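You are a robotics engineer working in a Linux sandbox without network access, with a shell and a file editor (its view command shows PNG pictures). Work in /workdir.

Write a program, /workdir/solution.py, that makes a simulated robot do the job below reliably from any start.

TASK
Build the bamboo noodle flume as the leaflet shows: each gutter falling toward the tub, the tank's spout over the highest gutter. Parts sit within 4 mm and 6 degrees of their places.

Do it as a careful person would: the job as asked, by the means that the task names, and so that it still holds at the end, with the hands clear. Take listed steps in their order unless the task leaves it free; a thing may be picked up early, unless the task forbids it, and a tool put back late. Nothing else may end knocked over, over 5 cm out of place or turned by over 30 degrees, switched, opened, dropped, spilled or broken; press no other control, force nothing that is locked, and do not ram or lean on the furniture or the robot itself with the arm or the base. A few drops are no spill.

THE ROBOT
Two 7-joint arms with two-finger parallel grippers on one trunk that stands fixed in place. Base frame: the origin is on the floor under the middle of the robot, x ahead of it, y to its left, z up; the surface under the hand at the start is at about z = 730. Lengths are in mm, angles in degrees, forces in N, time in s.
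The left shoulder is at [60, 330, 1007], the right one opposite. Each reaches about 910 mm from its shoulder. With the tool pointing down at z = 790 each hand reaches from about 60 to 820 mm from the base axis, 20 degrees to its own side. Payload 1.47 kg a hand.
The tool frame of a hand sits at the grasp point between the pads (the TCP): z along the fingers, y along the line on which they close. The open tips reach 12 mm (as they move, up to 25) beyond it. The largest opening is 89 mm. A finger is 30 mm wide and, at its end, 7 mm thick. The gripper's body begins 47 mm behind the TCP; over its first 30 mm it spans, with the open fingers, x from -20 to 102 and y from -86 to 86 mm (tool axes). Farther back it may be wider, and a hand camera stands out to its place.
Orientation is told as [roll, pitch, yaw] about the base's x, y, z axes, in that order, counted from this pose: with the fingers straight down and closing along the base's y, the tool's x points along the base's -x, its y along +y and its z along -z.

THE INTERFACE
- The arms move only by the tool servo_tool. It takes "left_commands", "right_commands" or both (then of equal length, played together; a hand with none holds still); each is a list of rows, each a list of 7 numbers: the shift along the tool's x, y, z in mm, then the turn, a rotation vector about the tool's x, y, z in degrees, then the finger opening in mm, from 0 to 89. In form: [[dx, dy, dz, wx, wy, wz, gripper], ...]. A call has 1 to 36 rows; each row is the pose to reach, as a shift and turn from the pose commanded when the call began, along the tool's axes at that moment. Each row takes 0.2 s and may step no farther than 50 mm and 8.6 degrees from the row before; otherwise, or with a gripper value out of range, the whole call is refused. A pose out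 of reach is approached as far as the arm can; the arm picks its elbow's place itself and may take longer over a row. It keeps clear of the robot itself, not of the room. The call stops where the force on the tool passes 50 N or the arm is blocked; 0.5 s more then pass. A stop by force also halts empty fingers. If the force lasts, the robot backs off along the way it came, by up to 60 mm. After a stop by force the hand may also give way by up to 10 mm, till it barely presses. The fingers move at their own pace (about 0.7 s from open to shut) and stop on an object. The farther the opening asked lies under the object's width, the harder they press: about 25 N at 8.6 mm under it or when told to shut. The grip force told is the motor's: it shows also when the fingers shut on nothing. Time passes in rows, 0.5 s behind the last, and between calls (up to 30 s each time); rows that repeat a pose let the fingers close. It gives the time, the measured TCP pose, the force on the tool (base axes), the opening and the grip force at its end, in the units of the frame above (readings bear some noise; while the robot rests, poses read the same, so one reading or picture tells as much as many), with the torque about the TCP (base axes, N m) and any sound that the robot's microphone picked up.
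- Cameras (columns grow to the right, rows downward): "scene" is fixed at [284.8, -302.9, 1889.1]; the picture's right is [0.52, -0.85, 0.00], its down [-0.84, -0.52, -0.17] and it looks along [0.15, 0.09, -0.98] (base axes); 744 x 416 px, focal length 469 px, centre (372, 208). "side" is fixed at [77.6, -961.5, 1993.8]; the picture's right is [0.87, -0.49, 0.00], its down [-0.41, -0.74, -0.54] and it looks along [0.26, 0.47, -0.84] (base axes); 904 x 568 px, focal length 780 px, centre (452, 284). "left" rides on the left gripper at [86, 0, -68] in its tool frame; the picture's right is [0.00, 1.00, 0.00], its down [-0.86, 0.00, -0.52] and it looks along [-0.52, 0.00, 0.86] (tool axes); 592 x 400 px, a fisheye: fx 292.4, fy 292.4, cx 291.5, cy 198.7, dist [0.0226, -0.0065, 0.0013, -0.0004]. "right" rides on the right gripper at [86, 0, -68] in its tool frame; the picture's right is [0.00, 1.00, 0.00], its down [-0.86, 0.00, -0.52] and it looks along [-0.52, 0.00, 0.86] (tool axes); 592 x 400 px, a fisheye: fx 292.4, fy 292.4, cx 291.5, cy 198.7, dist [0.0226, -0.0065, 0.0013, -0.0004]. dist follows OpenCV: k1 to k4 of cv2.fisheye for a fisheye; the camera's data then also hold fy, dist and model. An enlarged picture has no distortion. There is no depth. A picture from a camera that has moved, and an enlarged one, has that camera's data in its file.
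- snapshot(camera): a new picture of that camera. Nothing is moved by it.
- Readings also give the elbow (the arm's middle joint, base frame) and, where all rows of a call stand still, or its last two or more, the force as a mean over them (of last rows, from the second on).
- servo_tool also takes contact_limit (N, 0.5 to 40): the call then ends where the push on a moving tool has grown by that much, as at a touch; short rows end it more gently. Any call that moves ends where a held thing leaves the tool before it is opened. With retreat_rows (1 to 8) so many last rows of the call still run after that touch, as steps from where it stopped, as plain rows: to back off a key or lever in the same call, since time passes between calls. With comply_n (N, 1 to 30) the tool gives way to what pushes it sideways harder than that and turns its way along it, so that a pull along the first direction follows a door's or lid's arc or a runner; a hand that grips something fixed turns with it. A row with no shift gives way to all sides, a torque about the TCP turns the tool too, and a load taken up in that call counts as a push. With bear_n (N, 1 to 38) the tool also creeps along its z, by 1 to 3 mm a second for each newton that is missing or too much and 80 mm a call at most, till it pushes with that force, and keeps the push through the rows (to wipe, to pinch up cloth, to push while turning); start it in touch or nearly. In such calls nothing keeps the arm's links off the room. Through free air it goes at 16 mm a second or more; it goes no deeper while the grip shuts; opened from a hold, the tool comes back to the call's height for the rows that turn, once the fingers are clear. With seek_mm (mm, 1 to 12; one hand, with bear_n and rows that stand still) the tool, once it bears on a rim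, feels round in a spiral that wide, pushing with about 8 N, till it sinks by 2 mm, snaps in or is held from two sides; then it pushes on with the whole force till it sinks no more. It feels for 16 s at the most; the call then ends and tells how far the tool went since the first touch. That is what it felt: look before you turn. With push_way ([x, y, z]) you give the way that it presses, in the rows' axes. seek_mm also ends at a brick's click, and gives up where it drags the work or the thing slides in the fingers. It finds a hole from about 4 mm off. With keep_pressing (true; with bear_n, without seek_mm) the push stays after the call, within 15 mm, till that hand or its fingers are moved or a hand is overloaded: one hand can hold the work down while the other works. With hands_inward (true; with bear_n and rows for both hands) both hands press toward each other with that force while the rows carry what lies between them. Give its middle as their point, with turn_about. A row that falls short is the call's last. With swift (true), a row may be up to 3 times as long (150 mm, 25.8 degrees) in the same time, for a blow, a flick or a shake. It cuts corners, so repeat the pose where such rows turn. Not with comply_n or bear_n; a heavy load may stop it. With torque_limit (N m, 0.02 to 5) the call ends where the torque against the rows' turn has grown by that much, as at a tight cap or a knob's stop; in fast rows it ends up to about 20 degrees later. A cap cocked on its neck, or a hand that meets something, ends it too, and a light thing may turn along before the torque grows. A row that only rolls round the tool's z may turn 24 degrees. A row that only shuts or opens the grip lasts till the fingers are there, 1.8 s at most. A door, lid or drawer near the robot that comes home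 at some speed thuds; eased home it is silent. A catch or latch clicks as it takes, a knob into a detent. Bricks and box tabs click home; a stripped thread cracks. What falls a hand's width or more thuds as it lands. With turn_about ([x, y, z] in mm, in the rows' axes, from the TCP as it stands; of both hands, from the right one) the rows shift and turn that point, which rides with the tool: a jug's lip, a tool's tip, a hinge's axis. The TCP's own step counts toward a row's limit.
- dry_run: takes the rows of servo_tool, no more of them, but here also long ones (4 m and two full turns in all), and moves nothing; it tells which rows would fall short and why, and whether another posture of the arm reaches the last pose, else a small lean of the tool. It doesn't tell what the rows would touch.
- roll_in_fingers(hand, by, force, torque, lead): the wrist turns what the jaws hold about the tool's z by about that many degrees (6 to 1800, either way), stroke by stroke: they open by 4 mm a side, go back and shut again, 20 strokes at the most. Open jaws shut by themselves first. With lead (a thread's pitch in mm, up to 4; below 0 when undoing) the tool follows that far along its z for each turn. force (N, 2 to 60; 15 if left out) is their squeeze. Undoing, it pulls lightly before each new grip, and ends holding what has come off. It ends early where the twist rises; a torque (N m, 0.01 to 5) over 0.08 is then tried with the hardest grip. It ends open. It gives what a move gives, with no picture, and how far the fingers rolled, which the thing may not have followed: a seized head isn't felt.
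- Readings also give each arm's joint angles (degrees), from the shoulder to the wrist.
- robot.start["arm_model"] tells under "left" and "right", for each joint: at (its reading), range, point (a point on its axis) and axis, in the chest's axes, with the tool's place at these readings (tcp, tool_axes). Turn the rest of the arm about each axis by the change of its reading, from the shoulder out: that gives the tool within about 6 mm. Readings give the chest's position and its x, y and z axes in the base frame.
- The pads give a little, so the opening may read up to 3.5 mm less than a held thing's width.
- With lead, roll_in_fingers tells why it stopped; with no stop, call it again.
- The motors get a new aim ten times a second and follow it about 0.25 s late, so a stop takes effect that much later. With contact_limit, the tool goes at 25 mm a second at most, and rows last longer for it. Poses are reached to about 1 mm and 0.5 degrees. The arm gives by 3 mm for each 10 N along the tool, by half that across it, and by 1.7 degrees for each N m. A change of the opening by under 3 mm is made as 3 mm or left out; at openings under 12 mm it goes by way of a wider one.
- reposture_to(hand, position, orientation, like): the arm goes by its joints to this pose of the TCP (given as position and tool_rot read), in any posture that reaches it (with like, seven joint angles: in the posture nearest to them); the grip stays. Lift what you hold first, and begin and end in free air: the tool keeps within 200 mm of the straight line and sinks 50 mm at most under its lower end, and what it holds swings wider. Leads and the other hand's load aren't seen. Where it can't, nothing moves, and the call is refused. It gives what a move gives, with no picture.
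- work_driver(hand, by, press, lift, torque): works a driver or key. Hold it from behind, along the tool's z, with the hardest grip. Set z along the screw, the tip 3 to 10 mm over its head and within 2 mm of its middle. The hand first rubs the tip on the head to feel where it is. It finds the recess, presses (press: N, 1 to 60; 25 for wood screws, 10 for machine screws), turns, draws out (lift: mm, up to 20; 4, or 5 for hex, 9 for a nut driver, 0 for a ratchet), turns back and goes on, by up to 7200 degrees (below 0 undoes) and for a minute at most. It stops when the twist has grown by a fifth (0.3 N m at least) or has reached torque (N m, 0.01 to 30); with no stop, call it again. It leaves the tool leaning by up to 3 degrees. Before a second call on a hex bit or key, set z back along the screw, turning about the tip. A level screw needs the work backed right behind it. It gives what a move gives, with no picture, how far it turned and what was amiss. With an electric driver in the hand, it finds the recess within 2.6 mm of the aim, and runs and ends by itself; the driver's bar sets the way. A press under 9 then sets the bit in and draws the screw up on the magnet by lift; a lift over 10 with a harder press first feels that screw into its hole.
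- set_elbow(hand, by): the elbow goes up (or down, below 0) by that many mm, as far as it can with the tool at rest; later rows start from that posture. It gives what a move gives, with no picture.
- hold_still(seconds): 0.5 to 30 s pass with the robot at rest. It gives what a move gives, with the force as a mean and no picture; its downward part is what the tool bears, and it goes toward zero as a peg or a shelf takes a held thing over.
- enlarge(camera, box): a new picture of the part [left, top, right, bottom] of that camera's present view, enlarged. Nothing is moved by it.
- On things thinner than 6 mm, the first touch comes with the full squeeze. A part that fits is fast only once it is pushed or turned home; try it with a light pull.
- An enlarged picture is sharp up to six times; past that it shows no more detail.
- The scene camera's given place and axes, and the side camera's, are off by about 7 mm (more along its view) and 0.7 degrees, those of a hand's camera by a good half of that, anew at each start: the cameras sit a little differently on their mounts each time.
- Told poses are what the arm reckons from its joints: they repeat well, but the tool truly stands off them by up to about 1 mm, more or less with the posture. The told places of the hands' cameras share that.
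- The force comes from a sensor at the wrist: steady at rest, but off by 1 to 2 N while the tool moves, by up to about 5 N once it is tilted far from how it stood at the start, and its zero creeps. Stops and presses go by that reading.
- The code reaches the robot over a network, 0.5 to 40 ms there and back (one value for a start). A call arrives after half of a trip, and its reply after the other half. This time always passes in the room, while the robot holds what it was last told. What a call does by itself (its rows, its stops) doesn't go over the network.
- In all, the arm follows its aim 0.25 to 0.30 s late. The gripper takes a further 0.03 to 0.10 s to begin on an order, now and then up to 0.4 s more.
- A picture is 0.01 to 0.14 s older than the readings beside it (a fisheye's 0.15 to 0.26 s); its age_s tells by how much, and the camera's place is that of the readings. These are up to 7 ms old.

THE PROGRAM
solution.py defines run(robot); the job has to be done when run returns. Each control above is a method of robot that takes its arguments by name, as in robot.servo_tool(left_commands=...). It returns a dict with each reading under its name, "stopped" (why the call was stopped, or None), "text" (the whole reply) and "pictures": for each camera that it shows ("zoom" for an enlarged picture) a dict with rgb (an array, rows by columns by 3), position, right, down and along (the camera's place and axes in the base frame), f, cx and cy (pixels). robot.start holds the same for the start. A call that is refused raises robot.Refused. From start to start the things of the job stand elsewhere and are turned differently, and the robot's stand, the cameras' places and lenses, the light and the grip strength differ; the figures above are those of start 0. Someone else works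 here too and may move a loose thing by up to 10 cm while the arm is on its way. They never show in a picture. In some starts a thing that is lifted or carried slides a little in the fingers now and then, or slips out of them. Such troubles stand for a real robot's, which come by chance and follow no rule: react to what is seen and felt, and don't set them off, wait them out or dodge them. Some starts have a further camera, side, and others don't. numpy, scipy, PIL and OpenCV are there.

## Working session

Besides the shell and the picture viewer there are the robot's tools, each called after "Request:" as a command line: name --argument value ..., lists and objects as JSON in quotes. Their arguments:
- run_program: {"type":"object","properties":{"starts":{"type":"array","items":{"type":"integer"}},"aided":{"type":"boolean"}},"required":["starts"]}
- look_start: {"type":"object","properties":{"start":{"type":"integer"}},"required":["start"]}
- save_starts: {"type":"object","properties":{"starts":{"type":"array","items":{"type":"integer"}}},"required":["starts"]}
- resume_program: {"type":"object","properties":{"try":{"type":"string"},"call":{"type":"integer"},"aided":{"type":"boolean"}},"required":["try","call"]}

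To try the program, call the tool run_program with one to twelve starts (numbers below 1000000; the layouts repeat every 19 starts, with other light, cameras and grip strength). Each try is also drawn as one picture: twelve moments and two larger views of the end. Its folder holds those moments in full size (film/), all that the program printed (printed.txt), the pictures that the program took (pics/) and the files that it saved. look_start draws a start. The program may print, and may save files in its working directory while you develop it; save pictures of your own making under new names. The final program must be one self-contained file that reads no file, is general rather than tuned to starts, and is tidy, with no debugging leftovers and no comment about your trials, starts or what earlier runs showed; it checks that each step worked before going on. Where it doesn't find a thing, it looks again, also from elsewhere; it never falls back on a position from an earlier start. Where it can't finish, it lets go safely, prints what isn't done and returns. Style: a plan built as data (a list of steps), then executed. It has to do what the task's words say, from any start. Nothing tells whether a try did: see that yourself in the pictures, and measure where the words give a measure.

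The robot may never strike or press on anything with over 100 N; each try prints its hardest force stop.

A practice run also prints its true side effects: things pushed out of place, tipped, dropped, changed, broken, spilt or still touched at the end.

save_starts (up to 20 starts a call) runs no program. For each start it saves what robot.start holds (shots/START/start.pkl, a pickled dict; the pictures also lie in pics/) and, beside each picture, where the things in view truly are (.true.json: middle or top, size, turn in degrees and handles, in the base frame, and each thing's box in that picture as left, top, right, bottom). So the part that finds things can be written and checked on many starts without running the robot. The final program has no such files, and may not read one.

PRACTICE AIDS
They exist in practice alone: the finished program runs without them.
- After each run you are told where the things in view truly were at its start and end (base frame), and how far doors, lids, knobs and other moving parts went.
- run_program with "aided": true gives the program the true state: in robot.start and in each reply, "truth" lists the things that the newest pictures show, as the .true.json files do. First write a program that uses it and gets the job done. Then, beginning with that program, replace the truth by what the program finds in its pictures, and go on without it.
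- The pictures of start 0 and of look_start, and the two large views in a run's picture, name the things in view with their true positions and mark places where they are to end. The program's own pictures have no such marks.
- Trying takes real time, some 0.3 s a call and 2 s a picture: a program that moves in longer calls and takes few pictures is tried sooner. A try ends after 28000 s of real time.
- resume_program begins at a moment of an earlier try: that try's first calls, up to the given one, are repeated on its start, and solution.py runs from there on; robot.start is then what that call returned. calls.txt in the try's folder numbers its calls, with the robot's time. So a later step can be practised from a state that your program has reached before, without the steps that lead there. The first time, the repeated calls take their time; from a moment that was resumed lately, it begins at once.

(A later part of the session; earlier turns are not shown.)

```bash
cd /workdir && sed -n 1,520p solution.py
```

```text
"""Builds the bamboo noodle flume that the leaflet shows.

The hand cameras survey the table and are calibrated on the holes of the board. The parts are
then put in place one by one in the leaflet's order (see STEPS). Each part is looked at right
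before it is taken, again in the fingers over its place, and once more after it has been let go.
Lengths are in mm, angles in degrees, and places in the robot's base frame unless said otherwise.
"""
import copy
import itertools
from collections import Counter, namedtuple
from functools import cached_property, lru_cache

import cv2
import numpy as np
from scipy.ndimage import gaussian_filter1d
from scipy.spatial.distance import cdist
from scipy.spatial.transform import Rotation

TABLE = 730.0
WORK_LO, WORK_HI = np.array([170.0, -1000.0]), np.array([1060.0, 620.0])
EX, EY, EZ = np.eye(3)


# ---------------------------------------------------------------------------------------------
# Geometry
# ---------------------------------------------------------------------------------------------

def turn(vector):
    return Rotation.from_rotvec(np.asarray(vector, float), degrees=True).as_matrix()


def spin(angle):
    return turn(angle * EZ)


def unit(v):
    v = np.asarray(v, float)
    return v / (np.linalg.norm(v, axis=-1, keepdims=True) + 1e-12)


def wrap(angle):
    return (angle + 180.0) % 360.0 - 180.0


def bearing(v):
    return float(np.degrees(np.arctan2(v[1], v[0])))


def angle_between(a, b):
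    return float(np.degrees(np.arccos(np.clip(unit(a) @ unit(b), -1, 1))))


def spaced(a, b, step):
    """Points from a to b, no farther apart than step."""
    a, b = np.asarray(a, float), np.asarray(b, float)
    return np.linspace(a, b, int(np.ceil(np.linalg.norm(b - a) / step)) + 1)


def lattice(lo, hi, step):
    axes = [spaced(a, b, step) for a, b in zip(lo, hi)]
    return np.stack(np.meshgrid(*axes, indexing="ij"), -1).reshape(-1, len(axes))


def box_skin(lo, hi, step):
    points = lattice(lo, hi, step)
    return points[(np.isclose(points, lo) | np.isclose(points, hi)).any(1)]


def rays(count, start=0.0, sweep=360.0):
    a = np.radians(start + sweep * (np.arange(count) + 0.5) / count)
    return np.stack([np.cos(a), np.sin(a), 0 * a], -1)


def ring(radius, z, count=12):
    return radius * rays(count) + z * EZ


class Pose:
    def __init__(self, p=(0, 0, 0), R=np.eye(3)):
        self.p, self.R = np.array(p, float), np.array(R, float)

    def __mul__(self, other):
        return Pose(self.out(other.p), self.R @ other.R)

    def inverse(self):
        return Pose(-self.p @ self.R, self.R.T)

    def out(self, points):
        return np.asarray(points) @ self.R.T + self.p

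    def into(self, points):
        return (np.asarray(points) - self.p) @ self.R

    def shifted(self, by):
        return Pose(self.p + by, self.R)

    def at_height(self, z):
        return Pose([*self.p[:2], z], self.R)

    def turned(self, R, about):
        return Pose(about + R @ (self.p - about), R @ self.R)


# ---------------------------------------------------------------------------------------------
# The things of the job
# ---------------------------------------------------------------------------------------------

class Shape:
    """A kind of thing in its own frame: the origin is under its middle, z is up.

    cloud: points of its surface; edges: rows of point, tangent and the normals of the two faces
    that meet there; cones: round walls, whose outline depends on the viewer; marks: groups of
    points that have (weight above 0) or lack (below 0) some colours, to find the thing by when it
    stands upright; colours: those that show when it has fallen; period: the turn that repeats its
    looks, 0 if it is round; peg: the length of a thin peg on its top.
    """

    def __init__(self, name, colours, period=0, peg=0.0):
        self.name, self.colours, self.period, self.peg = name, tuple(colours.split()), period, peg
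        self.cloud, self.edges = np.zeros((0, 3)), np.zeros((0, 4, 3))
        self.cones, self.marks = [], []

    @property
    def height(self):
        return self.cloud[:, 2].max()

    @property
    def radius(self):
        return np.hypot(*self.cloud[:, :2].T).max()

    @cached_property
    def arms(self):
        """How far it reaches from each of its three axes through its middle."""
        points = self.cloud - self.height / 2 * EZ
        return np.array([np.linalg.norm(np.delete(points, k, 1), axis=1).max() for k in range(3)])

    def add_surface(self, points):
        self.cloud = np.vstack([self.cloud, points])

    def add_edge(self, *columns):
        self.edges = np.vstack([self.edges, np.stack(np.broadcast_arrays(*columns), 1)])

    def add_line(self, a, b, face, other_face, step=4):
        self.add_edge(spaced(a, b, step)[1:-1], unit(np.subtract(b, a)), face, other_face)

    def add_hole(self, x, y, z, radius):
        out = rays(int(12 + radius))
        self.add_edge(radius * out + [x, y, z], np.cross(EZ, out), EZ, EZ)

    def add_lathe(self, profile, rims=(), walls=(), frame=Pose()):
        """A body of revolution; the (radius, z) profile runs from the bottom up its outside."""
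        profile = np.array(profile, float)
        slopes = unit(np.diff(profile, axis=0))
        for a, b in zip(profile, profile[1:]):
            for r, z in spaced(a, b, 1.4):
                self.add_surface(frame.out(ring(r, z, int(4.5 * r) + 1)))
        for i in rims:
            r, z = profile[i]
            out = rays(int(14 + 1.4 * r))
            faces = [dz * out - dr * EZ for dr, dz in slopes[i - 1:i + 1]]
            self.add_edge(frame.out(r * out + z * EZ),
                          *[v @ frame.R.T for v in (np.cross(EZ, out), *faces)])
        self.cones += [(frame, *profile[i], *profile[i + 1], 0 * EX) for i in walls]

    def add_block(self, length, width, height):
        x, y = length / 2, width / 2
        self.add_surface(lattice([-x, -y, height], [x, y, height], 1.4))
        corners = np.array([[-x, -y, height], [x, -y, height], [x, y, height], [-x, y, height]])
        for a, b in zip(corners, np.roll(corners, -1, 0)):
            self.add_line(a, b, EZ, EZ, step=8)

    def add_mark(self, colours, weight, *points):
        self.marks.append((tuple(colours.split()), weight, np.vstack(points)))

    def at_rest(self, R):
        """Its pose in an attitude, with its middle over the origin and its lowest point at z = 0."""
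        return Pose([*-R[:2, 2] * self.height / 2, -(self.cloud @ R[2]).min()], R)

    def marks_when_turned(self, R):
        """Marks for any attitude: its colours within its outline from above, and none around."""
        points = self.cloud @ R.T
        corner = points[:, :2].min(0) - 15
        top = np.full((70, 70), -999, np.float32)
        np.maximum.at(top, tuple(np.rint((points[:, :2] - corner) / 3).astype(int).T), points[:, 2])
        narrow, wide, wider = (op(top, np.ones((k, k), np.uint8))
                               for op, k in ((cv2.erode, 3), (cv2.dilate, 3), (cv2.dilate, 5)))
        marks = []
        for weight, where, z in ((1, narrow > -999, top), (-1, (wide == -999) & (wider > -999), wider)):
            spots = np.c_[corner + 3 * np.argwhere(where), z[where]]
            marks.append((self.colours, weight, np.random.default_rng(0).permutation(spots)[:32] @ R))
        return marks

    def outline(self, eye):
        """The edge points that face an eye, and their tangents."""
        sight = unit(eye - self.edges[:, 0])
        facing = np.einsum("nfk,nk->nf", self.edges[:, 2:], sight).max(1) > 0.12
        points, tangents = [self.edges[facing, 0]], [self.edges[facing, 1]]
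        for frame, r0, z0, r1, z1, open_side in self.cones:
            seen_from = frame.into(eye)
            cosine = (r0 + (r1 - r0) / (z1 - z0) * (seen_from[2] - z0)) / np.hypot(*seen_from[:2])
            if abs(cosine) < 0.85:
                for side in (-1, 1):
                    out = spin(bearing(seen_from) + side * np.degrees(np.arccos(cosine)))[:, 0]
                    if out @ open_side <= 0:
                        a, b = frame.out([r0 * out + z0 * EZ, r1 * out + z1 * EZ])
                        points.append(spaced(a, b, 3)[1:-1])
                        tangents.append(np.broadcast_to(unit(b - a), points[-1].shape))
        points, tangents = np.vstack(points), np.vstack(tangents)
        in_sight = ~self.hides(points, eye)
        return points[in_sight], tangents[in_sight]

    def hides(self, points, eye):
        """Which of the points lie behind its own round walls."""
        hidden = np.zeros(len(points), bool)
        on_the_way = points + np.arange(2.0, 110.0, 3.0)[:, None, None] * unit(eye - points)
        for frame, r0, z0, r1, z1, open_side in self.cones:
            q = frame.into(on_the_way)
            inside = np.hypot(q[..., 0], q[..., 1]) < np.interp(q[..., 2], [z0, z1], [r0, r1]) - 0.8
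            beside = (q[..., 2] > z0) & (q[..., 2] < z1) & (q @ open_side <= 0)
            hidden |= ((inside[1:] != inside[:-1]) & beside[1:] & beside[:-1]).any(0)
        return hidden

    def lookalikes(self, pose, any_way=False):
        """The pose, and those others in which it shows much the same outline; with any_way also
        those in which it is upside down or has its spout elsewhere."""
        spins = {0: [0], 180: [0, 180], 360: range(0, 360, 12) if any_way else [0]}[self.period]
        flips = [0, 180] if any_way and self.period != 180 else [0]
        return [pose * Pose().turned(turn(flip * EX) @ spin(angle), (self.height - self.peg) / 2 * EZ)
                for flip in flips for angle in spins]


BOARD_TOP, HOLE_FLOOR, RECESS_FLOOR, PEG = 20.0, 7.0, 13.0, 11.0
FLUME_Y, CUP_Y = 23.1, -43.9
POST_XS = (159.0, 79.0, 19.0, -61.0, -121.0, -201.0, -275.2)       # from the tub to the tank
TUB_X, CUP_XS = 240.0, (49.0, -91.0)
GUTTER_FRAME = Pose([0, 0, 38.1], turn(4.0 * EY))                  # the trough's axis; x falls
GUTTER_TWIN = GUTTER_FRAME * Pose(R=spin(180)) * GUTTER_FRAME.inverse()     # only the feet differ


def make_post(name, length):
    shape, cap, node = Shape(name, "green pale", peg=PEG), length - PEG, 0.62 * (length - 3)
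    shape.add_lathe([(0, 0), (12, 0), (14, 3), (14, node - 2.5), (14, node + 2.5), (14, cap), (6, cap),
                     (6, length - 3), (4, length), (0, length)], rims=(2, 3, 4, 5, 8), walls=(2, 4, 6))
    shape.add_mark("pale", 0.7, ring(7, cap + 3, 8))
    shape.add_mark("pale", -0.7, ring(22, cap + 3))
    shape.add_mark("pale green", 0.5, spaced([0, 0, 22], [0, 0, cap - 8], 8))
    shape.add_mark("pale green", -0.5, [0, 0, length + 16], [0, 0, length + 24])
    return shape


def make_gutter():
    shape, frame, half = Shape("gutter", "green pale olive", 180), GUTTER_FRAME, 80.0
    arc = rays(44, 180, 180)[:, [2, 0, 1]]
    for x in spaced(-half, half, 1.4):
        shape.add_surface(frame.out(np.vstack([22 * arc, 18 * arc]) + x * EX))
    for x in (-40, 40):
        shape.add_lathe([(0, 0), (12, 0), (12, 15 - x / 15)], rims=(1,), walls=(1,), frame=Pose(x * EX))
    shape.cones.append((frame * Pose(R=turn(90 * EY)), 21.7, -half, 21.7, half, -EX))
    along, arc = frame.R[:, 0], arc[1::3]
    for side, (radius, facing) in itertools.product((-1, 1), ((21.7, 1), (18, -1))):
        shape.add_line(*frame.out([[x, radius * side, 0] for x in (-half, half)]), EZ, EZ)
        shape.add_edge(frame.out(radius * arc + side * half * EX), np.cross(EX, arc) @ frame.R.T,
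                       side * along, facing * arc @ frame.R.T)
        shape.add_line(*frame.out([[facing * half, y * side, 0] for y in (18, 22)]), EZ, EZ, 0.8)
    shape.add_mark("pale", 1, lattice([-72, -10, 36], [72, 10, 36], 20))
    shape.add_mark("pale", -0.6, lattice([-66, -32, 36], [66, 32, 36], 64))
    shape.add_mark("pale", -0.4, [-90, 0, 36], [90, 0, 36])
    return shape


def make_tank():
    shape = Shape("tank", "green pale olive", 360)
    shape.add_lathe([(0, 0), (27, 0), (27, 14), (27, 18), (27, 80), (22.4, 80), (22.4, 20), (0, 20)],
                    rims=(1, 2, 3, 4, 5), walls=(1, 2, 3))
    shape.add_lathe([(0, 0), (5, 0), (5, 29.4), (0, 29.4)], rims=(2,), walls=(1,),
                    frame=Pose([27, 0, 32.4], turn(99 * EY)))
    shape.add_mark("olive dark", 0.7, ring(14, 80))
    shape.add_mark("olive dark", -0.7, ring(34, 80))
    shape.add_mark("pale green", 0.3, ring(25, 80), ring(25, 64))
    shape.add_mark("pale green", 0.3, spaced([36, 0, 31], [54, 0, 28], 6))
    shape.add_mark("pale green", -0.3, [[46, y, 29] for y in (-14, 14)])
    return shape


def make_lid():
    shape = Shape("lid", "wood")
    shape.add_lathe([(0, 0), (19.5, 0), (21, 7), (28, 7), (28, 11.5), (26, 13), (8.7, 13), (8.7, 25),
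                     (6.5, 27), (0, 27)], rims=(3, 4, 7))
    shape.add_mark("wood", 1, ring(20, 14), ring(8, 14, 4))
    shape.add_mark("wood", -1, ring(37, 14))
    return shape


def make_vessel(name, outside, inside, foot, rim, height, wall, floor, rims=(1, 2)):
    shape = Shape(name, outside)
    shape.add_lathe([(0, 0), (foot, 0), (rim, height), (rim - wall, height), (foot - wall, floor),
                     (0, floor)], rims, walls=(1,))
    shape.add_mark(inside, 1, ring(rim - 11, height, 16), ring(rim / 3, height, 6))
    shape.add_mark(inside, -1, ring(rim + 8, height, 16))
    return shape


def make_cup():
    shape = make_vessel("cup", "red", "dark", 22.5, 28, 55, 3, 4, rims=(1, 2, 3))
    shape.add_mark("red", 0.6, ring(26, 55), ring(25, 40))
    return shape


def make_board():
    shape = Shape("board", "wood", 360)
    shape.add_block(610, 160, BOARD_TOP)
    for x, y, radius in ([(x, FLUME_Y, 14.1) for x in POST_XS] + [(TUB_X, FLUME_Y, 47.4)]
                         + [(x, CUP_Y, 24.3) for x in CUP_XS]):
        shape.add_hole(x, y, BOARD_TOP, radius)
    shape.add_mark("wood", 0.6, lattice([-295, -70, 20], [295, 70, 20], 150))
    shape.add_mark("wood", -0.6, lattice([-280, -90, 20], [280, 90, 20], 190),
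                   [[x, y, 20] for x in (-315, 315) for y in (-50, 50)])
    shape.add_mark("wood", -0.4, [[x, FLUME_Y, 20] for x in POST_XS])
    shape.add_mark("wood", 0.4, [[x, -FLUME_Y + 10, 20] for x in POST_XS])
    return shape


def make_rack():
    shape = Shape("rack", "dark", 180)
    shape.add_block(390, 46, 20)
    inside = lattice([-188, -16, 20], [188, 16, 20], 33)
    shape.add_mark("dark", 0.6, inside)
    shape.add_mark("table", -0.4, inside)
    shape.add_mark("table", 0.4, lattice([-180, -36, 20], [180, 36, 20], 72))
    shape.add_mark("dark", 0.2, [[x, y, 20] for x in (-188, 188) for y in (-14, 14)])
    shape.add_mark("dark", -0.3, [[x, y, 20] for x in (-205, 205) for y in (-14, 14)])
    return shape


def make_carton():
    shape = Shape("carton", "blue", 180)
    shape.add_block(200, 116, 40)
    shape.add_mark("blue", 1, lattice([-92, -50, 40], [92, 50, 40], 50))
    shape.add_mark("blue", -1, box_skin([-110, -68], [110, 68], 50) @ np.eye(2, 3) + 40 * EZ)
    return shape


def make_leaflet():
    """A card that leans back along x; it is found by the pictures in its lowest row."""
    shape, face = Shape("leaflet", "table", 360), Pose(R=turn(29.5 * EY))
    shape.add_surface(face.out(lattice([0, -212, 0], [0, 212, 305], 1.4)))
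    shape.add_surface(lattice([150, -212, 250], [200, 212, 250], 1.4))

    def printed(y0, z0, y1, z1):
        return face.out(spaced([0, y0, z0], [0, y1, z1], 12))

    pictures = printed(-190, 36, -80, 36), printed(-190, 56, -80, 56), printed(-40, 25, 50, 40)
    paper = (printed(-190, 18, -80, 18), printed(-190, 72, -80, 72), printed(-208, 30, -208, 60),
             printed(-65, 50, -40, 70), printed(0, 10, 60, 15))
    shape.add_mark("wood dark red olive green straw", 0.5, *pictures)
    shape.add_mark("table", -0.5, *pictures)
    shape.add_mark("table", 0.5, *paper)
    return shape


SHAPES = {shape.name: shape for shape in (
    make_board(), make_rack(), make_leaflet(), make_carton(),
    make_vessel("tub", "birch", "birch", 43.5, 55, 36.3, 4.5, 5),
    make_vessel("basket", "straw", "straw", 35, 49, 41.8, 3, 3),
    make_cup(), make_lid(), make_tank(), make_gutter(),
    make_post("tank post", 160), make_post("long post", 128),
    make_post("medium post", 96), make_post("short post", 64))}


class Thing:
    def __init__(self, kind, pose):
        self.kind, self.shape, self.pose = kind, SHAPES[kind], pose
        self.drawn = None
        self.seat = None                            # its pose on the board, once it is in place

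    @property
    def middle(self):
        return self.pose.out(self.shape.height / 2 * EZ)

    @property
    def axis(self):
        """The direction of its length."""
        return self.pose.R[:, 0 if self.kind == "gutter" else 2]

    @property
    def tilt(self):
        return angle_between(self.pose.R[:, 2], EZ)

    @property
    def ends_in_doubt(self):
        """A gutter's high end can be told from its low end only where it stands level."""
        return self.kind == "gutter" and self.tilt > 2.5

    @property
    def flat_attitude(self):
        """The nearest attitude in which its length is level."""
        return turn(np.degrees(np.arcsin(self.axis[2])) * unit(np.cross(EZ, self.axis))) @ self.pose.R

    @property
    def top(self):
        return self.hull[:, 2].max()

    @property
    def marks(self):
        return self.shape.marks if self.tilt < 15 else self.shape.marks_when_turned(self.pose.R)

    @property
    def hull(self):
        """Enough points of its surface to bound it."""
        return self.pose.out(self.shape.cloud[::7])

    def cells(self):
        """The cells of the relief that the thing covers, and its height in each."""
        if self.drawn is None or self.drawn[0] is not self.pose:
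            points = self.pose.out(self.shape.cloud)
            points = points[np.argsort(-points[:, 2])]
            cells, first = np.unique(Relief.cell(points), return_index=True)
            self.drawn = self.pose, cells, points[first, 2].astype(np.float32)
        return self.drawn[1:]


class Relief:
    """The height of the highest thing over each spot of the table."""

    STEP, LO, SIZE = 2.0, np.array([-100.0, -1200.0]), (700, 1050)

    def __init__(self, things):
        self.top = np.full(self.SIZE[0] * self.SIZE[1], TABLE, np.float32)
        for thing in things:
            cells, heights = thing.cells()
            self.top[cells] = np.maximum(self.top[cells], heights)
        self.widened = {0: self.top}

    @classmethod
    def cell(cls, points):
        i = np.clip((points[..., :2] - cls.LO) / cls.STEP, 0, np.subtract(cls.SIZE, 1)).astype(int)
        return i[..., 0] * cls.SIZE[1] + i[..., 1]

    def under(self, points, margin=0):
        """The highest height within the margin around each point."""
        if margin not in self.widened:
            size = 2 * int(margin / self.STEP) + 1
            disc = cv2.getStructuringElement(cv2.MORPH_ELLIPSE, (size, size))
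            self.widened[margin] = cv2.dilate(self.top.reshape(self.SIZE), disc).ravel()
        return self.widened[margin][self.cell(points)]

    def hides(self, points, eye):
        lengths = np.arange(2.0, 330.0, 3.0)[:, None, None]
        on_the_way = points + lengths * unit(eye - points)
        near = lengths[..., 0] < np.linalg.norm(eye - points, axis=1)
        return (near & (self.under(on_the_way) > on_the_way[..., 2] + 1)).any(0)


# ---------------------------------------------------------------------------------------------
# The gripper, in the tool's frame
# ---------------------------------------------------------------------------------------------

def tip_length(gap):
    return float(np.interp(gap, [0, 28, 45, 60, 89], [24.5, 24, 22.3, 20, 12]))


@lru_cache(maxsize=None)
def finger_parts(gap):
    """Points on the pads, the fingers' backs and the links that carry them."""
    tip, y = tip_length(gap), gap / 2
    elbow = np.array([np.interp(gap, [5, 28, 60, 89], v)
                      for v in ([0, 0, 0, 0], [55, 65, 77, 86], [-41, -47, -57, -70])])
    knuckle = np.array([0, y + 15, tip - 44])
    one_side = (box_skin([-15, y, tip - 38], [15, y + 7, tip], 7.5),
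                box_skin([-9, y + 7, tip - 48], [9, y + 15, tip - 8], 9),
                np.vstack([spaced(a + x * EX, b + x * EX, 7) for x in (-1, 0, 1) for a, b, x in (
                    (knuckle, elbow, 8 * x), (elbow, np.array([0, 45, -95]), 8 * x),
                    (knuckle - 12 * EY, np.array([0, 20, -65]), 14 * x))]))
    return [part * [1, side, 1] for side in (-1, 1) for part in one_side]


GRIPPER_BODY = np.vstack([
    box_skin([-22, -53, -78], [30, 53, -48], 11), box_skin([-38, -53, -160], [38, 53, -78], 14),
    box_skin([72, -15, -102], [110, 15, -62], 10), box_skin([37, -15, -130], [85, 15, -102], 14),
    box_skin([-57, -25, -124], [-30, 25, -78], 14),
    *[ring(46, z, 16) for z in range(-290, -150, 20)]])


# ---------------------------------------------------------------------------------------------
# Seeing
# ---------------------------------------------------------------------------------------------

# Colours as logarithms relative to the table top: (brightness, red - green, green - blue),
# then the spread of each.
COLOURS = {
    "table": ((-0.15, 0.00, -0.01), (0.40, 0.03, 0.055)),
    "wood": ((-0.55, 0.35, 0.29), (0.30, 0.06, 0.06)),
    "pale": ((-0.30, 0.03, 0.26), (0.25, 0.035, 0.07)),
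    "green": ((-1.00, -0.20, 0.62), (0.35, 0.09, 0.20)),
    "olive": ((-1.55, 0.06, 0.33), (0.40, 0.05, 0.10)),
    "dark": ((-2.00, 0.10, 0.02), (0.60, 0.13, 0.12)),
    "red": ((-1.30, 0.97, 0.17), (0.50, 0.27, 0.13)),
    "straw": ((-0.85, 0.25, 0.52), (0.30, 0.05, 0.08)),
    "birch": ((-0.25, 0.13, 0.20), (0.25, 0.035, 0.05)),
    "blue": ((-0.70, -0.30, -0.45), (0.50, 0.18, 0.20)),
}


class View:
    """A picture of a hand camera, whole or enlarged. The mount, which all views of that camera
    share, corrects the place that the picture tells."""

    def __init__(self, picture, tool, gap, mount):
        self.picture, self.tool, self.mount = picture, tool, mount
        self.told = Pose(picture["position"],
                         np.transpose([picture[k] for k in ("right", "down", "along")]))
        self.rgb = cv2.GaussianBlur(np.asarray(picture["rgb"], np.float32), (0, 0), 0.8)
        light = cv2.GaussianBlur(self.rgb.mean(2), (0, 0), 6)[..., None] + 40
        self.slopes = [cv2.Sobel(self.rgb, -1, *d, ksize=3) / (8 * light) for d in ((1, 0), (0, 1))]
        rows, columns = np.indices(self.rgb.shape[:2])
        right, down = (columns - picture["cx"]) / picture["f"], (rows - picture["cy"]) / picture["f"]
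        self.free = np.pad(np.ones(np.subtract(rows.shape, 12), bool), 6)
        if "dist" in picture:                       # the gripper's body fills the lowest rows
            self.free &= (down < 0.555) & (np.hypot(right, down) < 1.09)
        else:
```

```bash
cd /workdir && sed -n 520,1000p solution.py
```

```text
        else:
            self.free &= down < 0.64
        self.free = self.without(*[tool.out(p) for p in finger_parts(round(gap))]).free

    @property
    def camera(self):
        return self.told * Pose(self.mount[:3], turn(self.mount[3:]))

    def project(self, points):
        q, pic = self.camera.into(points), self.picture
        centre = [pic["cx"] - 0.5, pic["cy"] - 0.5]
        if "dist" not in pic:
            return q[..., :2] / q[..., 2:].clip(5) * pic["f"] + centre
        r = np.hypot(q[..., 0], q[..., 1]) + 1e-9
        a = np.arctan2(r, q[..., 2])
        stretch = a * np.polyval([*pic["dist"][::-1], 1.0], a * a) / r
        return q[..., :2] * stretch[..., None] * [pic["f"], pic["fy"]] + centre

    def without(self, *bodies):
        """The same view with what these clouds of points cover left out."""
        covered = np.zeros(self.free.shape, np.uint8)
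        for points in bodies:
            hull = cv2.convexHull(np.rint(self.project(points)).astype(np.int32))
            cv2.fillConvexPoly(covered, hull, 1)
        view, rim = copy.copy(self), 2 * int(2 + self.picture["f"] / 200) + 1
        view.free = self.free & (cv2.dilate(covered, np.ones((rim, rim), np.uint8)) == 0)
        return view

    def pixels(self, points):
        """The flat pixel index of each point, and whether the picture shows that pixel."""
        height, width = self.free.shape
        u, v = np.moveaxis(np.rint(self.project(points)).astype(int), -1, 0)
        index = v.clip(0, height - 1) * width + u.clip(0, width - 1)
        return index, self.free.ravel()[index]

    @cached_property
    def colours(self):
        """For each pixel, the likelihood of each of the COLOURS."""
        logs = np.log(self.rgb + 10).reshape(-1, 3)
        tints = logs @ np.array([[1 / 3, 1, 0], [1 / 3, -1, 1], [1 / 3, 0, -1]], np.float32)
        index, shown = self.pixels(lattice([250, -900, TABLE], [950, 500, TABLE], 10))
        top = tints[np.unique(index[shown])]
        if len(top) < 100:
            top = tints[self.free.ravel()]
        top = top[top[:, 0] > np.percentile(top[:, 0], 90) - 0.5]
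        white = np.array([np.median(top[:, 0]), 0.02, 0.10])
        for width in (0.16, 0.08, 0.05):
            near = np.linalg.norm(top[:, 1:] - white[1:], axis=1) < width
            white = np.median(top[near], 0) if near.sum() > 20 else white
        tints -= white.astype(np.float32)
        odds = np.stack([np.exp(-0.5 * (((tints - mean) / spread) ** 2).sum(1)) / np.prod(spread)
                         for mean, spread in np.float32(list(COLOURS.values()))], -1)
        return odds / (odds.sum(1, keepdims=True) + 1.0)


class Field:
    """The colours that several views see on level planes over a patch of the table."""

    STEP, LAYER, PAD = 4.0, 8.0, 82

    def __init__(self, views, lo, hi):
        self.views, self.lo, self.hi = views, lo, hi
        axes = [np.arange(a, b, self.STEP) for a, b in zip(lo, hi)]
        self.spots = np.stack(np.meshgrid(*axes, indexing="ij"), -1)
        self.layers, self.planes = {}, {}

    def layer(self, level):
        if level not in self.layers:
            points = np.insert(self.spots, 2, TABLE + level * self.LAYER, -1)
            total = np.zeros((*points.shape[:2], len(COLOURS)), np.float32)
            weights = np.full(points.shape[:2], 1e-9, np.float32)
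            for view in self.views:
                distance = np.linalg.norm(points - view.camera.p, axis=-1)
                near = distance < 700
                index, shown = view.pixels(points[near])
                weight = np.float32(shown * (300 / distance[near].clip(200)) ** 4)
                total[near] += view.colours[index] * weight[:, None]
                weights[near] += weight
            self.layers[level] = total / weights[..., None]
        return self.layers[level]

    def plane(self, colours, z):
        key = colours, round(z / self.LAYER)
        if key not in self.planes:
            channels = [list(COLOURS).index(c) for c in colours]
            self.planes[key] = np.pad(self.layer(key[1])[..., channels].sum(-1), self.PAD)
        return self.planes[key]

    def score(self, marks, stance):
        """For each spot, how well a thing's marks match if it is there in that stance."""
        rows, columns = self.spots.shape[:2]
        total = np.zeros((rows, columns), np.float32)
        for colours, weight, points in marks:
            for x, y, z in stance.out(points).tolist():
                i, j = self.PAD + round(x / self.STEP), self.PAD + round(y / self.STEP)
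                total += weight / len(points) * self.plane(colours, z)[i:i + rows, j:j + columns]
        return total

    def search(self, marks, stances, count):
        """The best few poses for a thing with these marks, as (score, pose), the best first."""
        best = np.full(self.spots.shape[:2], -np.inf, np.float32)
        which = np.zeros(best.shape, int)
        for k, stance in enumerate(stances):
            score = self.score(marks, stance)
            which[score > best] = k
            best = np.maximum(best, score)
        found = []
        for _ in range(count):
            at = np.unravel_index(best.argmax(), best.shape)
            found.append((best[at], stances[which[at]].shifted([*self.spots[at], TABLE])))
            best[np.linalg.norm(self.spots - self.spots[at], axis=-1) < 24] = -np.inf
        return found

    def search_upright(self, shape, count):
        step = np.clip(np.degrees(8 / shape.radius), 2, 10)
        stances = [Pose(R=spin(angle)) for angle in np.arange(0, shape.period or 1, step)]
        return self.search(shape.marks, stances, count)

    def search_fallen(self, shape, levels, count):
        """The same for a part in any attitude, with its lowest point at one of the levels."""
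        if shape.name == "gutter":
            attitudes = [turn(pitch * EY) @ turn(roll * EX)
                         for pitch in (-18, 0, 18) for roll in range(0, 360, 36)]
        else:
            attitudes = [turn(tilt * EY) @ spin(angle) for tilt in range(0, 181, 15)
                         for angle in range(30, shape.period or 31, 60)]
        found = []
        for R in attitudes:
            rest = shape.at_rest(R)
            stances = [Pose(level * EZ, spin(a)) * rest for level in levels for a in range(0, 360, 9)]
            found += self.search(shape.marks_when_turned(R), stances, 2)
        return sorted(found, key=lambda result: -result[0])[:count]


class Trace:
    """How strong an edge a view shows at each offset across each point of a thing's outline."""

    def __init__(self, view, thing, relief, reach):
        eye, pose = view.camera.p, thing.pose
        points, tangents = thing.shape.outline(pose.into(eye))
        points, tangents = pose.out(points), tangents @ pose.R.T
        keep = view.pixels(points)[1] & (np.linalg.norm(points - eye, axis=1) < 560)
        keep &= np.linalg.norm(np.cross(unit(points - eye), tangents), axis=1) > 0.2
        keep[keep] = ~relief.hides(points[keep], eye)
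        self.points, tangents = points[keep], tangents[keep]
        self.across = unit(np.cross(self.points - eye, tangents))
        self.offsets = np.linspace(-reach, reach, 49)
        self.response, self.sigma = np.zeros((0, 49)), np.zeros(0)
        if keep.any():
            at = view.project(self.points)
            normal = unit(view.project(self.points + tangents) - at)[:, ::-1] * [1, -1]
            scale = ((view.project(self.points + self.across) - at) * normal).sum(1)
            where = np.float32(at[:, None] + (normal * scale[:, None])[:, None] * self.offsets[:, None])
            change = sum(cv2.remap(slope, where, None, cv2.INTER_CUBIC) * normal[:, k, None, None]
                         for k, slope in enumerate(view.slopes))
            grey = change.mean(-1, keepdims=True)
            self.response = np.linalg.norm(grey + 2.5 * (change - grey), axis=-1)
            self.sigma = np.hypot(0.15, 0.3 / scale)

    def rates(self, about):
        """How far each point moves across the outline for a shift (mm) and a turn (degrees)."""
        return np.hstack([self.across, np.radians(np.cross(self.points - about, self.across))])

    def edges(self, expected, width):
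        """The offset of the edge near the expected one at each point, and the weight it merits."""
        r, step = self.response, self.offsets[1] - self.offsets[0]
        width = np.maximum(width, 3 * self.sigma)[:, None]
        peak = (r[:, 1:-1] >= r[:, :-2]) & (r[:, 1:-1] > r[:, 2:])
        miss = (self.offsets[1:-1] - np.reshape(expected, (-1, 1))) / width
        merit = peak * r[:, 1:-1] * np.exp(-0.5 * miss ** 2)
        k, rows = merit.argmax(1) + 1, np.arange(len(r))
        before, at, after = r[rows, k - 1], r[rows, k], r[rows, k + 1]
        fraction = np.clip(0.5 * (before - after) / (before - 2 * at + after - 1e-9), -0.5, 0.5)
        return self.offsets[k] + step * fraction, np.clip(merit.max(1) / 0.04 - 0.3, 0, 1)


def best_motion(traces, rates):
    """Tries motions with each component in -1..1; returns that which lays most points on edges."""
    response = np.vstack([t.response for t in traces])
    response = response / (response + 0.05)
    offsets, rng = traces[0].offsets, np.random.default_rng(0)
    rows, leaders = np.arange(len(response)), np.zeros((1, rates.shape[1]))
    for spread, blur in ((1, 2.5), (0.35, 1.5), (0.12, 0.7), (0.04, 0.5)):
        smooth = gaussian_filter1d(response, blur, axis=1)
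        smooth[:, [0, -1]] = 0
        trials = leaders[rng.integers(len(leaders), size=900)]
        trials = np.vstack([leaders, trials + rng.uniform(-spread, spread, trials.shape)])
        k = np.rint((trials @ rates.T - offsets[0]) / (offsets[1] - offsets[0])).astype(int)
        merit = smooth[rows, k.clip(0, len(offsets) - 1)].sum(1) - 1.5 * (trials ** 2).sum(1)
        leaders = trials[np.argsort(-merit)[:10]]
    return leaders[0]


def robust_solve(rates, offsets, weights, sigma, start, stiffness):
    """Least squares that gives little weight to far-off offsets and is drawn lightly to zero."""
    x = start
    for _ in range(6):
        w = weights / sigma ** 2 / (1 + ((rates @ x - offsets) / (2 * sigma)) ** 2)
        x = np.linalg.solve(rates.T * w @ rates + np.diag(stiffness + 0 * x), rates.T @ (w * offsets))
    return x


def motions(shifts=(), turns=()):
    """The ways that a fit may move a thing: shifts (mm) and turns (degrees) at their largest."""
    return np.array([[*v, 0, 0, 0] for v in shifts] + [[0, 0, 0, *v] for v in turns], float)


def sliding(shape, reach=7.0):
    """The motions of a thing that stands on the table."""
    swing = min(10.0, np.degrees(reach / shape.radius))
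    return motions([reach * EX, reach * EY], [swing * EZ] if shape.period else [])


def tumbling(shape, R, reach=7.0):
    """The motions of a thing in the attitude R that rests on who knows what."""
    turns = (R * np.degrees(reach / shape.arms).clip(0, 20)).T
    return motions(reach * np.diag([1, 1, 1.5]), turns[:3 if shape.period else 2])


def fit(thing, views, relief, ways, reach, about, least):
    """Moves the thing so that its outline lies on the pictures' edges.

    Returns the share of the outline that then has an edge (0 if fewer than the least number of its
    points are in sight), and the evidence: by how much the outline with an edge outweighs that without.
    """
    about = thing.middle if about is None else about
    for stage, width in enumerate((1.2, 0.7, 0.5)):
        traces = [Trace(view, thing, relief, 3.5 if stage else reach) for view in views]
        traces = [t for t in traces if len(t.points)]
        if sum(len(t.points) for t in traces) < least:
            return 0.0, -np.inf
        parts = [t.rates(about) @ ways.T for t in traces]
        rates, sigma = np.vstack(parts), np.concatenate([t.sigma for t in traces])
        x = np.zeros(len(ways)) if stage else best_motion(traces, rates)
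        offsets, weights = np.hstack([t.edges(part @ x, width) for t, part in zip(traces, parts)])
        x = robust_solve(rates, offsets, weights, sigma, x, 4.0)
        thing.pose = thing.pose.turned(turn(x @ ways[:, 3:]), about).shifted(x @ ways[:, :3])
    on_edge = weights * (np.abs(rates @ x - offsets) < 0.3 + 2.5 * sigma)
    return float(np.average(on_edge, weights=1 / sigma)), float(((on_edge - 0.4) / sigma).sum())


def best_fit(kind, starts, views, relief, ways, reach=6.0, about=None, least=14):
    """Fits a thing from each of several poses, of which the first is the likeliest; returns the
    quality and the thing for the fit with the most evidence."""
    things = [Thing(kind, start) for start in starts]
    qualities, evidence = np.transpose([fit(t, views, relief, ways, reach, about, least) for t in things])
    evidence[0] *= 1.05
    return qualities[evidence.argmax()], things[evidence.argmax()]


def fit_tumbled(thing, starts, views, relief):
    """Fits a thing, free to move every way, from those of the poses that aren't sunk in the table."""
    starts = [pose for pose in starts if Thing(thing.kind, pose).hull[:, 2].min() > TABLE - 12]
    return best_fit(thing.kind, starts or [thing.pose], views, relief, tumbling(thing.shape, thing.pose.R), 8)


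def fit_lookalikes(thing, views, relief):
    for any_way in (thing.tilt > 15 or thing.kind == "tank", False):
        quality, thing = fit_tumbled(thing, thing.shape.lookalikes(thing.pose, any_way), views, relief)
    return quality, thing


def fit_from_afar(thing, views, relief):
    """Fits a thing again and again from poses that are scattered widely round the best one so far."""
    rng = np.random.default_rng(0)
    for _ in range(8):
        scatter = motions(14 * np.eye(3), (thing.pose.R * np.square(255 / thing.shape.arms).clip(0, 70)).T)
        starts = [thing.pose.turned(turn(x[3:]), thing.middle).shifted(x[:3])
                  for x in rng.uniform(-1, 1, (80, len(scatter))) @ scatter]
        _, thing = fit_tumbled(thing, [thing.pose, *starts], views, relief)
    return fit_lookalikes(thing, views, relief)


def share_in_sight(thing, view, relief):
    """The share of a thing's outline in a view that no other thing hides."""
    clear, whole = (len(Trace(view, thing, others, 1.0).points) for others in (relief, Relief([])))
    return clear / max(whole, 1)


def shows_spin(thing, view, relief):
    """Whether a view has edges at enough of those points of an outline that a spin would move."""
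    trace = Trace(view, thing, relief, 3.5)
    telling = np.abs(trace.rates(thing.middle)[:, 3:] @ thing.pose.R[:, 2]) > 0.3
    offsets, weights = trace.edges(0.0, 0.5)
    return weights[telling & (np.abs(offsets) < 0.8)].sum() > 7


def calibrate(mount, views, pose, relief):
    """Corrects a camera's mount by its views of the board; returns the board's pose as it sees it.

    In the first rounds each view is matched to the board on its own, within a wide reach.
    """
    board, ways = Thing("board", pose), motions([EX, EY], [EZ])
    stiffness = np.array([0.01, 0.01, 0.01, 1, 1, 1, 30, 30, 30])
    for reach, width in ((14, 1.5), (8, 1.5), (0, 1.2), (0, 0.7), (0, 0.5)):
        blocks, found, sigmas = [], [], []
        for view in views:
            trace = Trace(view, board, relief, 4.0 + 1.2 * reach)
            if len(trace.points) < 80:
                continue
            expected = 0.0
            if reach:
                free = trace.rates(trace.points.mean(0)) @ motions(reach * np.eye(3), [reach / 8 * EZ]).T
                expected = free @ best_motion([trace], free)
            by_mount = -trace.rates(view.camera.p) @ np.kron(np.eye(2), view.camera.R)
            blocks.append(np.hstack([trace.rates(board.middle) @ ways.T, by_mount]))
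            found.append(trace.edges(expected, width))
            sigmas.append(trace.sigma * (3 if reach else 1))
        if not blocks:
            break
        rates, (offsets, weights) = np.vstack(blocks), np.hstack(found)
        x = np.linalg.solve(rates.T * weights @ rates + np.diag(stiffness), rates.T @ (weights * offsets))
        x = robust_solve(rates, offsets, weights, np.concatenate(sigmas), x, stiffness)
        board.pose = board.pose.turned(spin(x[2]), board.middle).shifted([x[0], x[1], 0])
        mount += x[3:]
    return board.pose


def presence(thing, view, relief):
    """The share of the thing's own colours that shows at its place; None if that is out of sight."""
    shares = []
    for colours, weight, points in thing.marks:
        if weight > 0 and "table" not in colours:
            points = thing.pose.out(points)
            index, shown = view.pixels(points)
            shown &= np.linalg.norm(points - view.camera.p, axis=1) < 480
            shown &= unit(view.camera.p - points)[:, 2] > 0.6
            shown &= ~relief.hides(points, view.camera.p)
            if shown.mean() < 0.7:
                return None
            channels = [list(COLOURS).index(c) for c in colours]
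            shares.append(view.colours[index[shown]][:, channels].sum(1).mean())
    return max(shares)


# ---------------------------------------------------------------------------------------------
# What is where
# ---------------------------------------------------------------------------------------------

POSTS = ("tank post", "long post", "medium post", "short post")
FITTINGS = ("board", "rack", "leaflet", "carton")
STOCK = Counter({**dict.fromkeys(SHAPES, 1), "cup": 2, "gutter": 3, **dict.fromkeys(POSTS[1:], 2)})


class World:
    def __init__(self):
        self.things = []
        self.footholds = []                         # spots where parts were seen to stand
        self.last_seen = {}                         # kind: where a part of it went missing

    @property
    def board(self):
        return next((t for t in self.things if t.kind == "board"), None)

    def relief(self, *without):
        return Relief([t for t in self.things if t not in without])

    def loose(self, kind=None):
        return [t for t in self.things
                if t.seat is None and t.kind not in FITTINGS and kind in (None, t.kind)]

    def missing(self):
        return STOCK - Counter(t.kind for t in self.things)

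    def forget(self, thing):
        self.things.remove(thing)
        self.last_seen[thing.kind] = thing.middle

    def set_board(self, pose):
        self.board.pose = pose
        for thing in self.things:
            if thing.seat is not None:
                thing.pose = pose * thing.seat

    def strays(self):
        """The loose parts that lie on the board, the highest first."""
        board = Relief([self.board])
        return sorted((t for t in self.loose() if board.under(t.hull).max() > TABLE), key=lambda t: -t.top)

    def neighbours(self, things):
        """The other loose parts that are close to these, the closest first."""
        points = np.vstack([np.full(3, np.inf), *[t.hull[::5] for t in things]])[:, :2]
        gaps = {t: cdist(t.hull[::5, :2], points).min() for t in self.loose() if t not in things}
        return sorted((t for t in gaps if gaps[t] < 50), key=gaps.get)

    def is_taken(self, thing):
        """Whether known things fill the room that this one would need."""
        cells, heights = thing.cells()
        tops = self.relief().top[cells]
        if thing.tilt > 15:
            return np.mean(np.abs(tops - heights) < 8) > 0.4
        return np.mean(tops > thing.pose.p[2] + BOARD_TOP - HOLE_FLOOR + 3) > 0.3

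    def is_covered(self, thing):
        cells, heights = thing.cells()
        return np.mean(self.relief(thing, self.board).top[cells] > heights) > 0.5

    def could_rest(self, thing):
        """Whether it touches the table or known things so that they would bear it."""
        hull, middle = thing.hull, thing.middle
        contacts = np.float32(hull[hull[:, 2] < self.relief(thing).under(hull, 4) + 7, :2])
        return (len(contacts) > 0 and middle[2] > TABLE + 8
                and cv2.pointPolygonTest(cv2.convexHull(contacts), tuple(middle[:2]), True) > -15)

    def supports(self, kind, pose):
        """The heights that a thing of that kind may stand at, at the place of this pose."""
        fittings = Relief([t for t in self.things if t.kind in FITTINGS])
        if kind in FITTINGS or fittings.under(pose.p, 8) <= TABLE:
            return [TABLE]
        return [TABLE, TABLE + BOARD_TOP, TABLE + (HOLE_FLOOR if kind in POSTS else RECESS_FLOOR)]

    def examine(self, kind, pose, fallen, views, relief):
        """Fits a thing of that kind near a rough pose; returns the fit's quality and the thing.

        Posts differ only in length, so an upright one may turn out to be of another kind.
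        """
        shape = SHAPES[kind]
        if not len(shape.edges):
            return 0.6, Thing(kind, pose)
        views = sorted(views, key=lambda v: np.linalg.norm((v.camera.p - pose.p)[:2]))[:7]
        for kinds in ([kind], POSTS if kind in POSTS and not fallen else [kind]):
            if fallen:
                starts, ways = [pose], tumbling(shape, pose.R, 8)
            else:
                starts, ways = [pose.at_height(z) for z in self.supports(kind, pose)], sliding(shape)
            starts = [other for start in starts for other in shape.lookalikes(start)]
            quality, thing = max((best_fit(k, starts, views, relief, ways, 10, least=50) for k in kinds),
                                 key=lambda result: result[0])
            if quality < (0.2 if fallen else 0.3):
                break
            pose = thing.pose
        return quality, thing

    def guesses(self, kind, field, fallen_too):
        """Rough (score, pose, whether fallen) for the missing things of a kind, by their colours."""
        shape, spare = SHAPES[kind], 5 if kind in POSTS else 0 if kind in FITTINGS else 2
        found = [(*result, False) for result in field.search_upright(shape, self.missing()[kind] + spare)]
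        if fallen_too and kind not in FITTINGS:
            alike = [t.hull for t in self.things
                     if t.kind not in FITTINGS and set(t.shape.colours) & set(shape.colours)]
            rest = Field([view.without(*alike) for view in field.views], field.lo, field.hi)
            built = max([t.top - TABLE for t in self.things if t.seat], default=0)
            levels = [0, BOARD_TOP, *np.arange(45, built, 30)]
            found += [(*result, True) for result in rest.search_fallen(shape, levels, 26)]
            if shape.colours == self.board.shape.colours:
                spots = self.board.pose.out(lattice([-290, -65, 0], [290, 65, 0], 16))
                inside = ((field.lo < spots[:, :2]) & (spots[:, :2] < field.hi)).all(1)
                found += [(0.6, Pose(spot), False) for spot in spots[inside]]
        return [guess for guess in found if guess[0] > 0.4]

    def candidates(self, kinds, field, fallen_too):
        """Things that may be the missing ones of these kinds, the likeliest first."""
        relief, found = self.relief(), []
        for kind in filter(self.missing().get, kinds):
            for score, pose, fallen in self.guesses(kind, field, fallen_too):
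                quality, thing = self.examine(kind, pose, fallen, field.views, relief)
                if score * quality > (0.2 if kind in FITTINGS else 0.38):
                    if not fallen or self.could_rest(thing):
                        found.append((quality + 0.3 * score - 0.1 * fallen, thing))
        return [thing for _, thing in sorted(found, key=lambda candidate: -candidate[0])]

    def discover(self, views, lo=WORK_LO, hi=WORK_HI, kinds=tuple(SHAPES), fallen_too=False):
        """Adds the missing things that the views show in a patch of the table, and yields each."""
        field = Field(views, np.maximum(lo, WORK_LO), np.minimum(hi, WORK_HI))
        for group in [(k,) for k in kinds if k not in POSTS] + [[k for k in kinds if k in POSTS]]:
            for thing in self.candidates(group, field, fallen_too):
                if self.missing()[thing.kind] and (thing.kind in FITTINGS or not self.is_taken(thing)):
                    self.things.append(thing)
                    yield thing

    def take_stock(self, views, kinds=tuple(SHAPES)):
        """Adds the things that stand on the table, and notes where the parts among them stand."""
        self.footholds += [t.pose.p[:2] for t in self.discover(views, kinds=kinds) if t.kind not in FITTINGS]

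    def forget_absent(self, view):
        """Drops the loose parts that a view doesn't show at their places; returns them."""
        absent = []
        for thing in self.loose():
            if np.linalg.norm(thing.middle - view.camera.p) < 480:
                share = presence(thing, view, self.relief(thing))
                if share is not None and share < 0.4:
```

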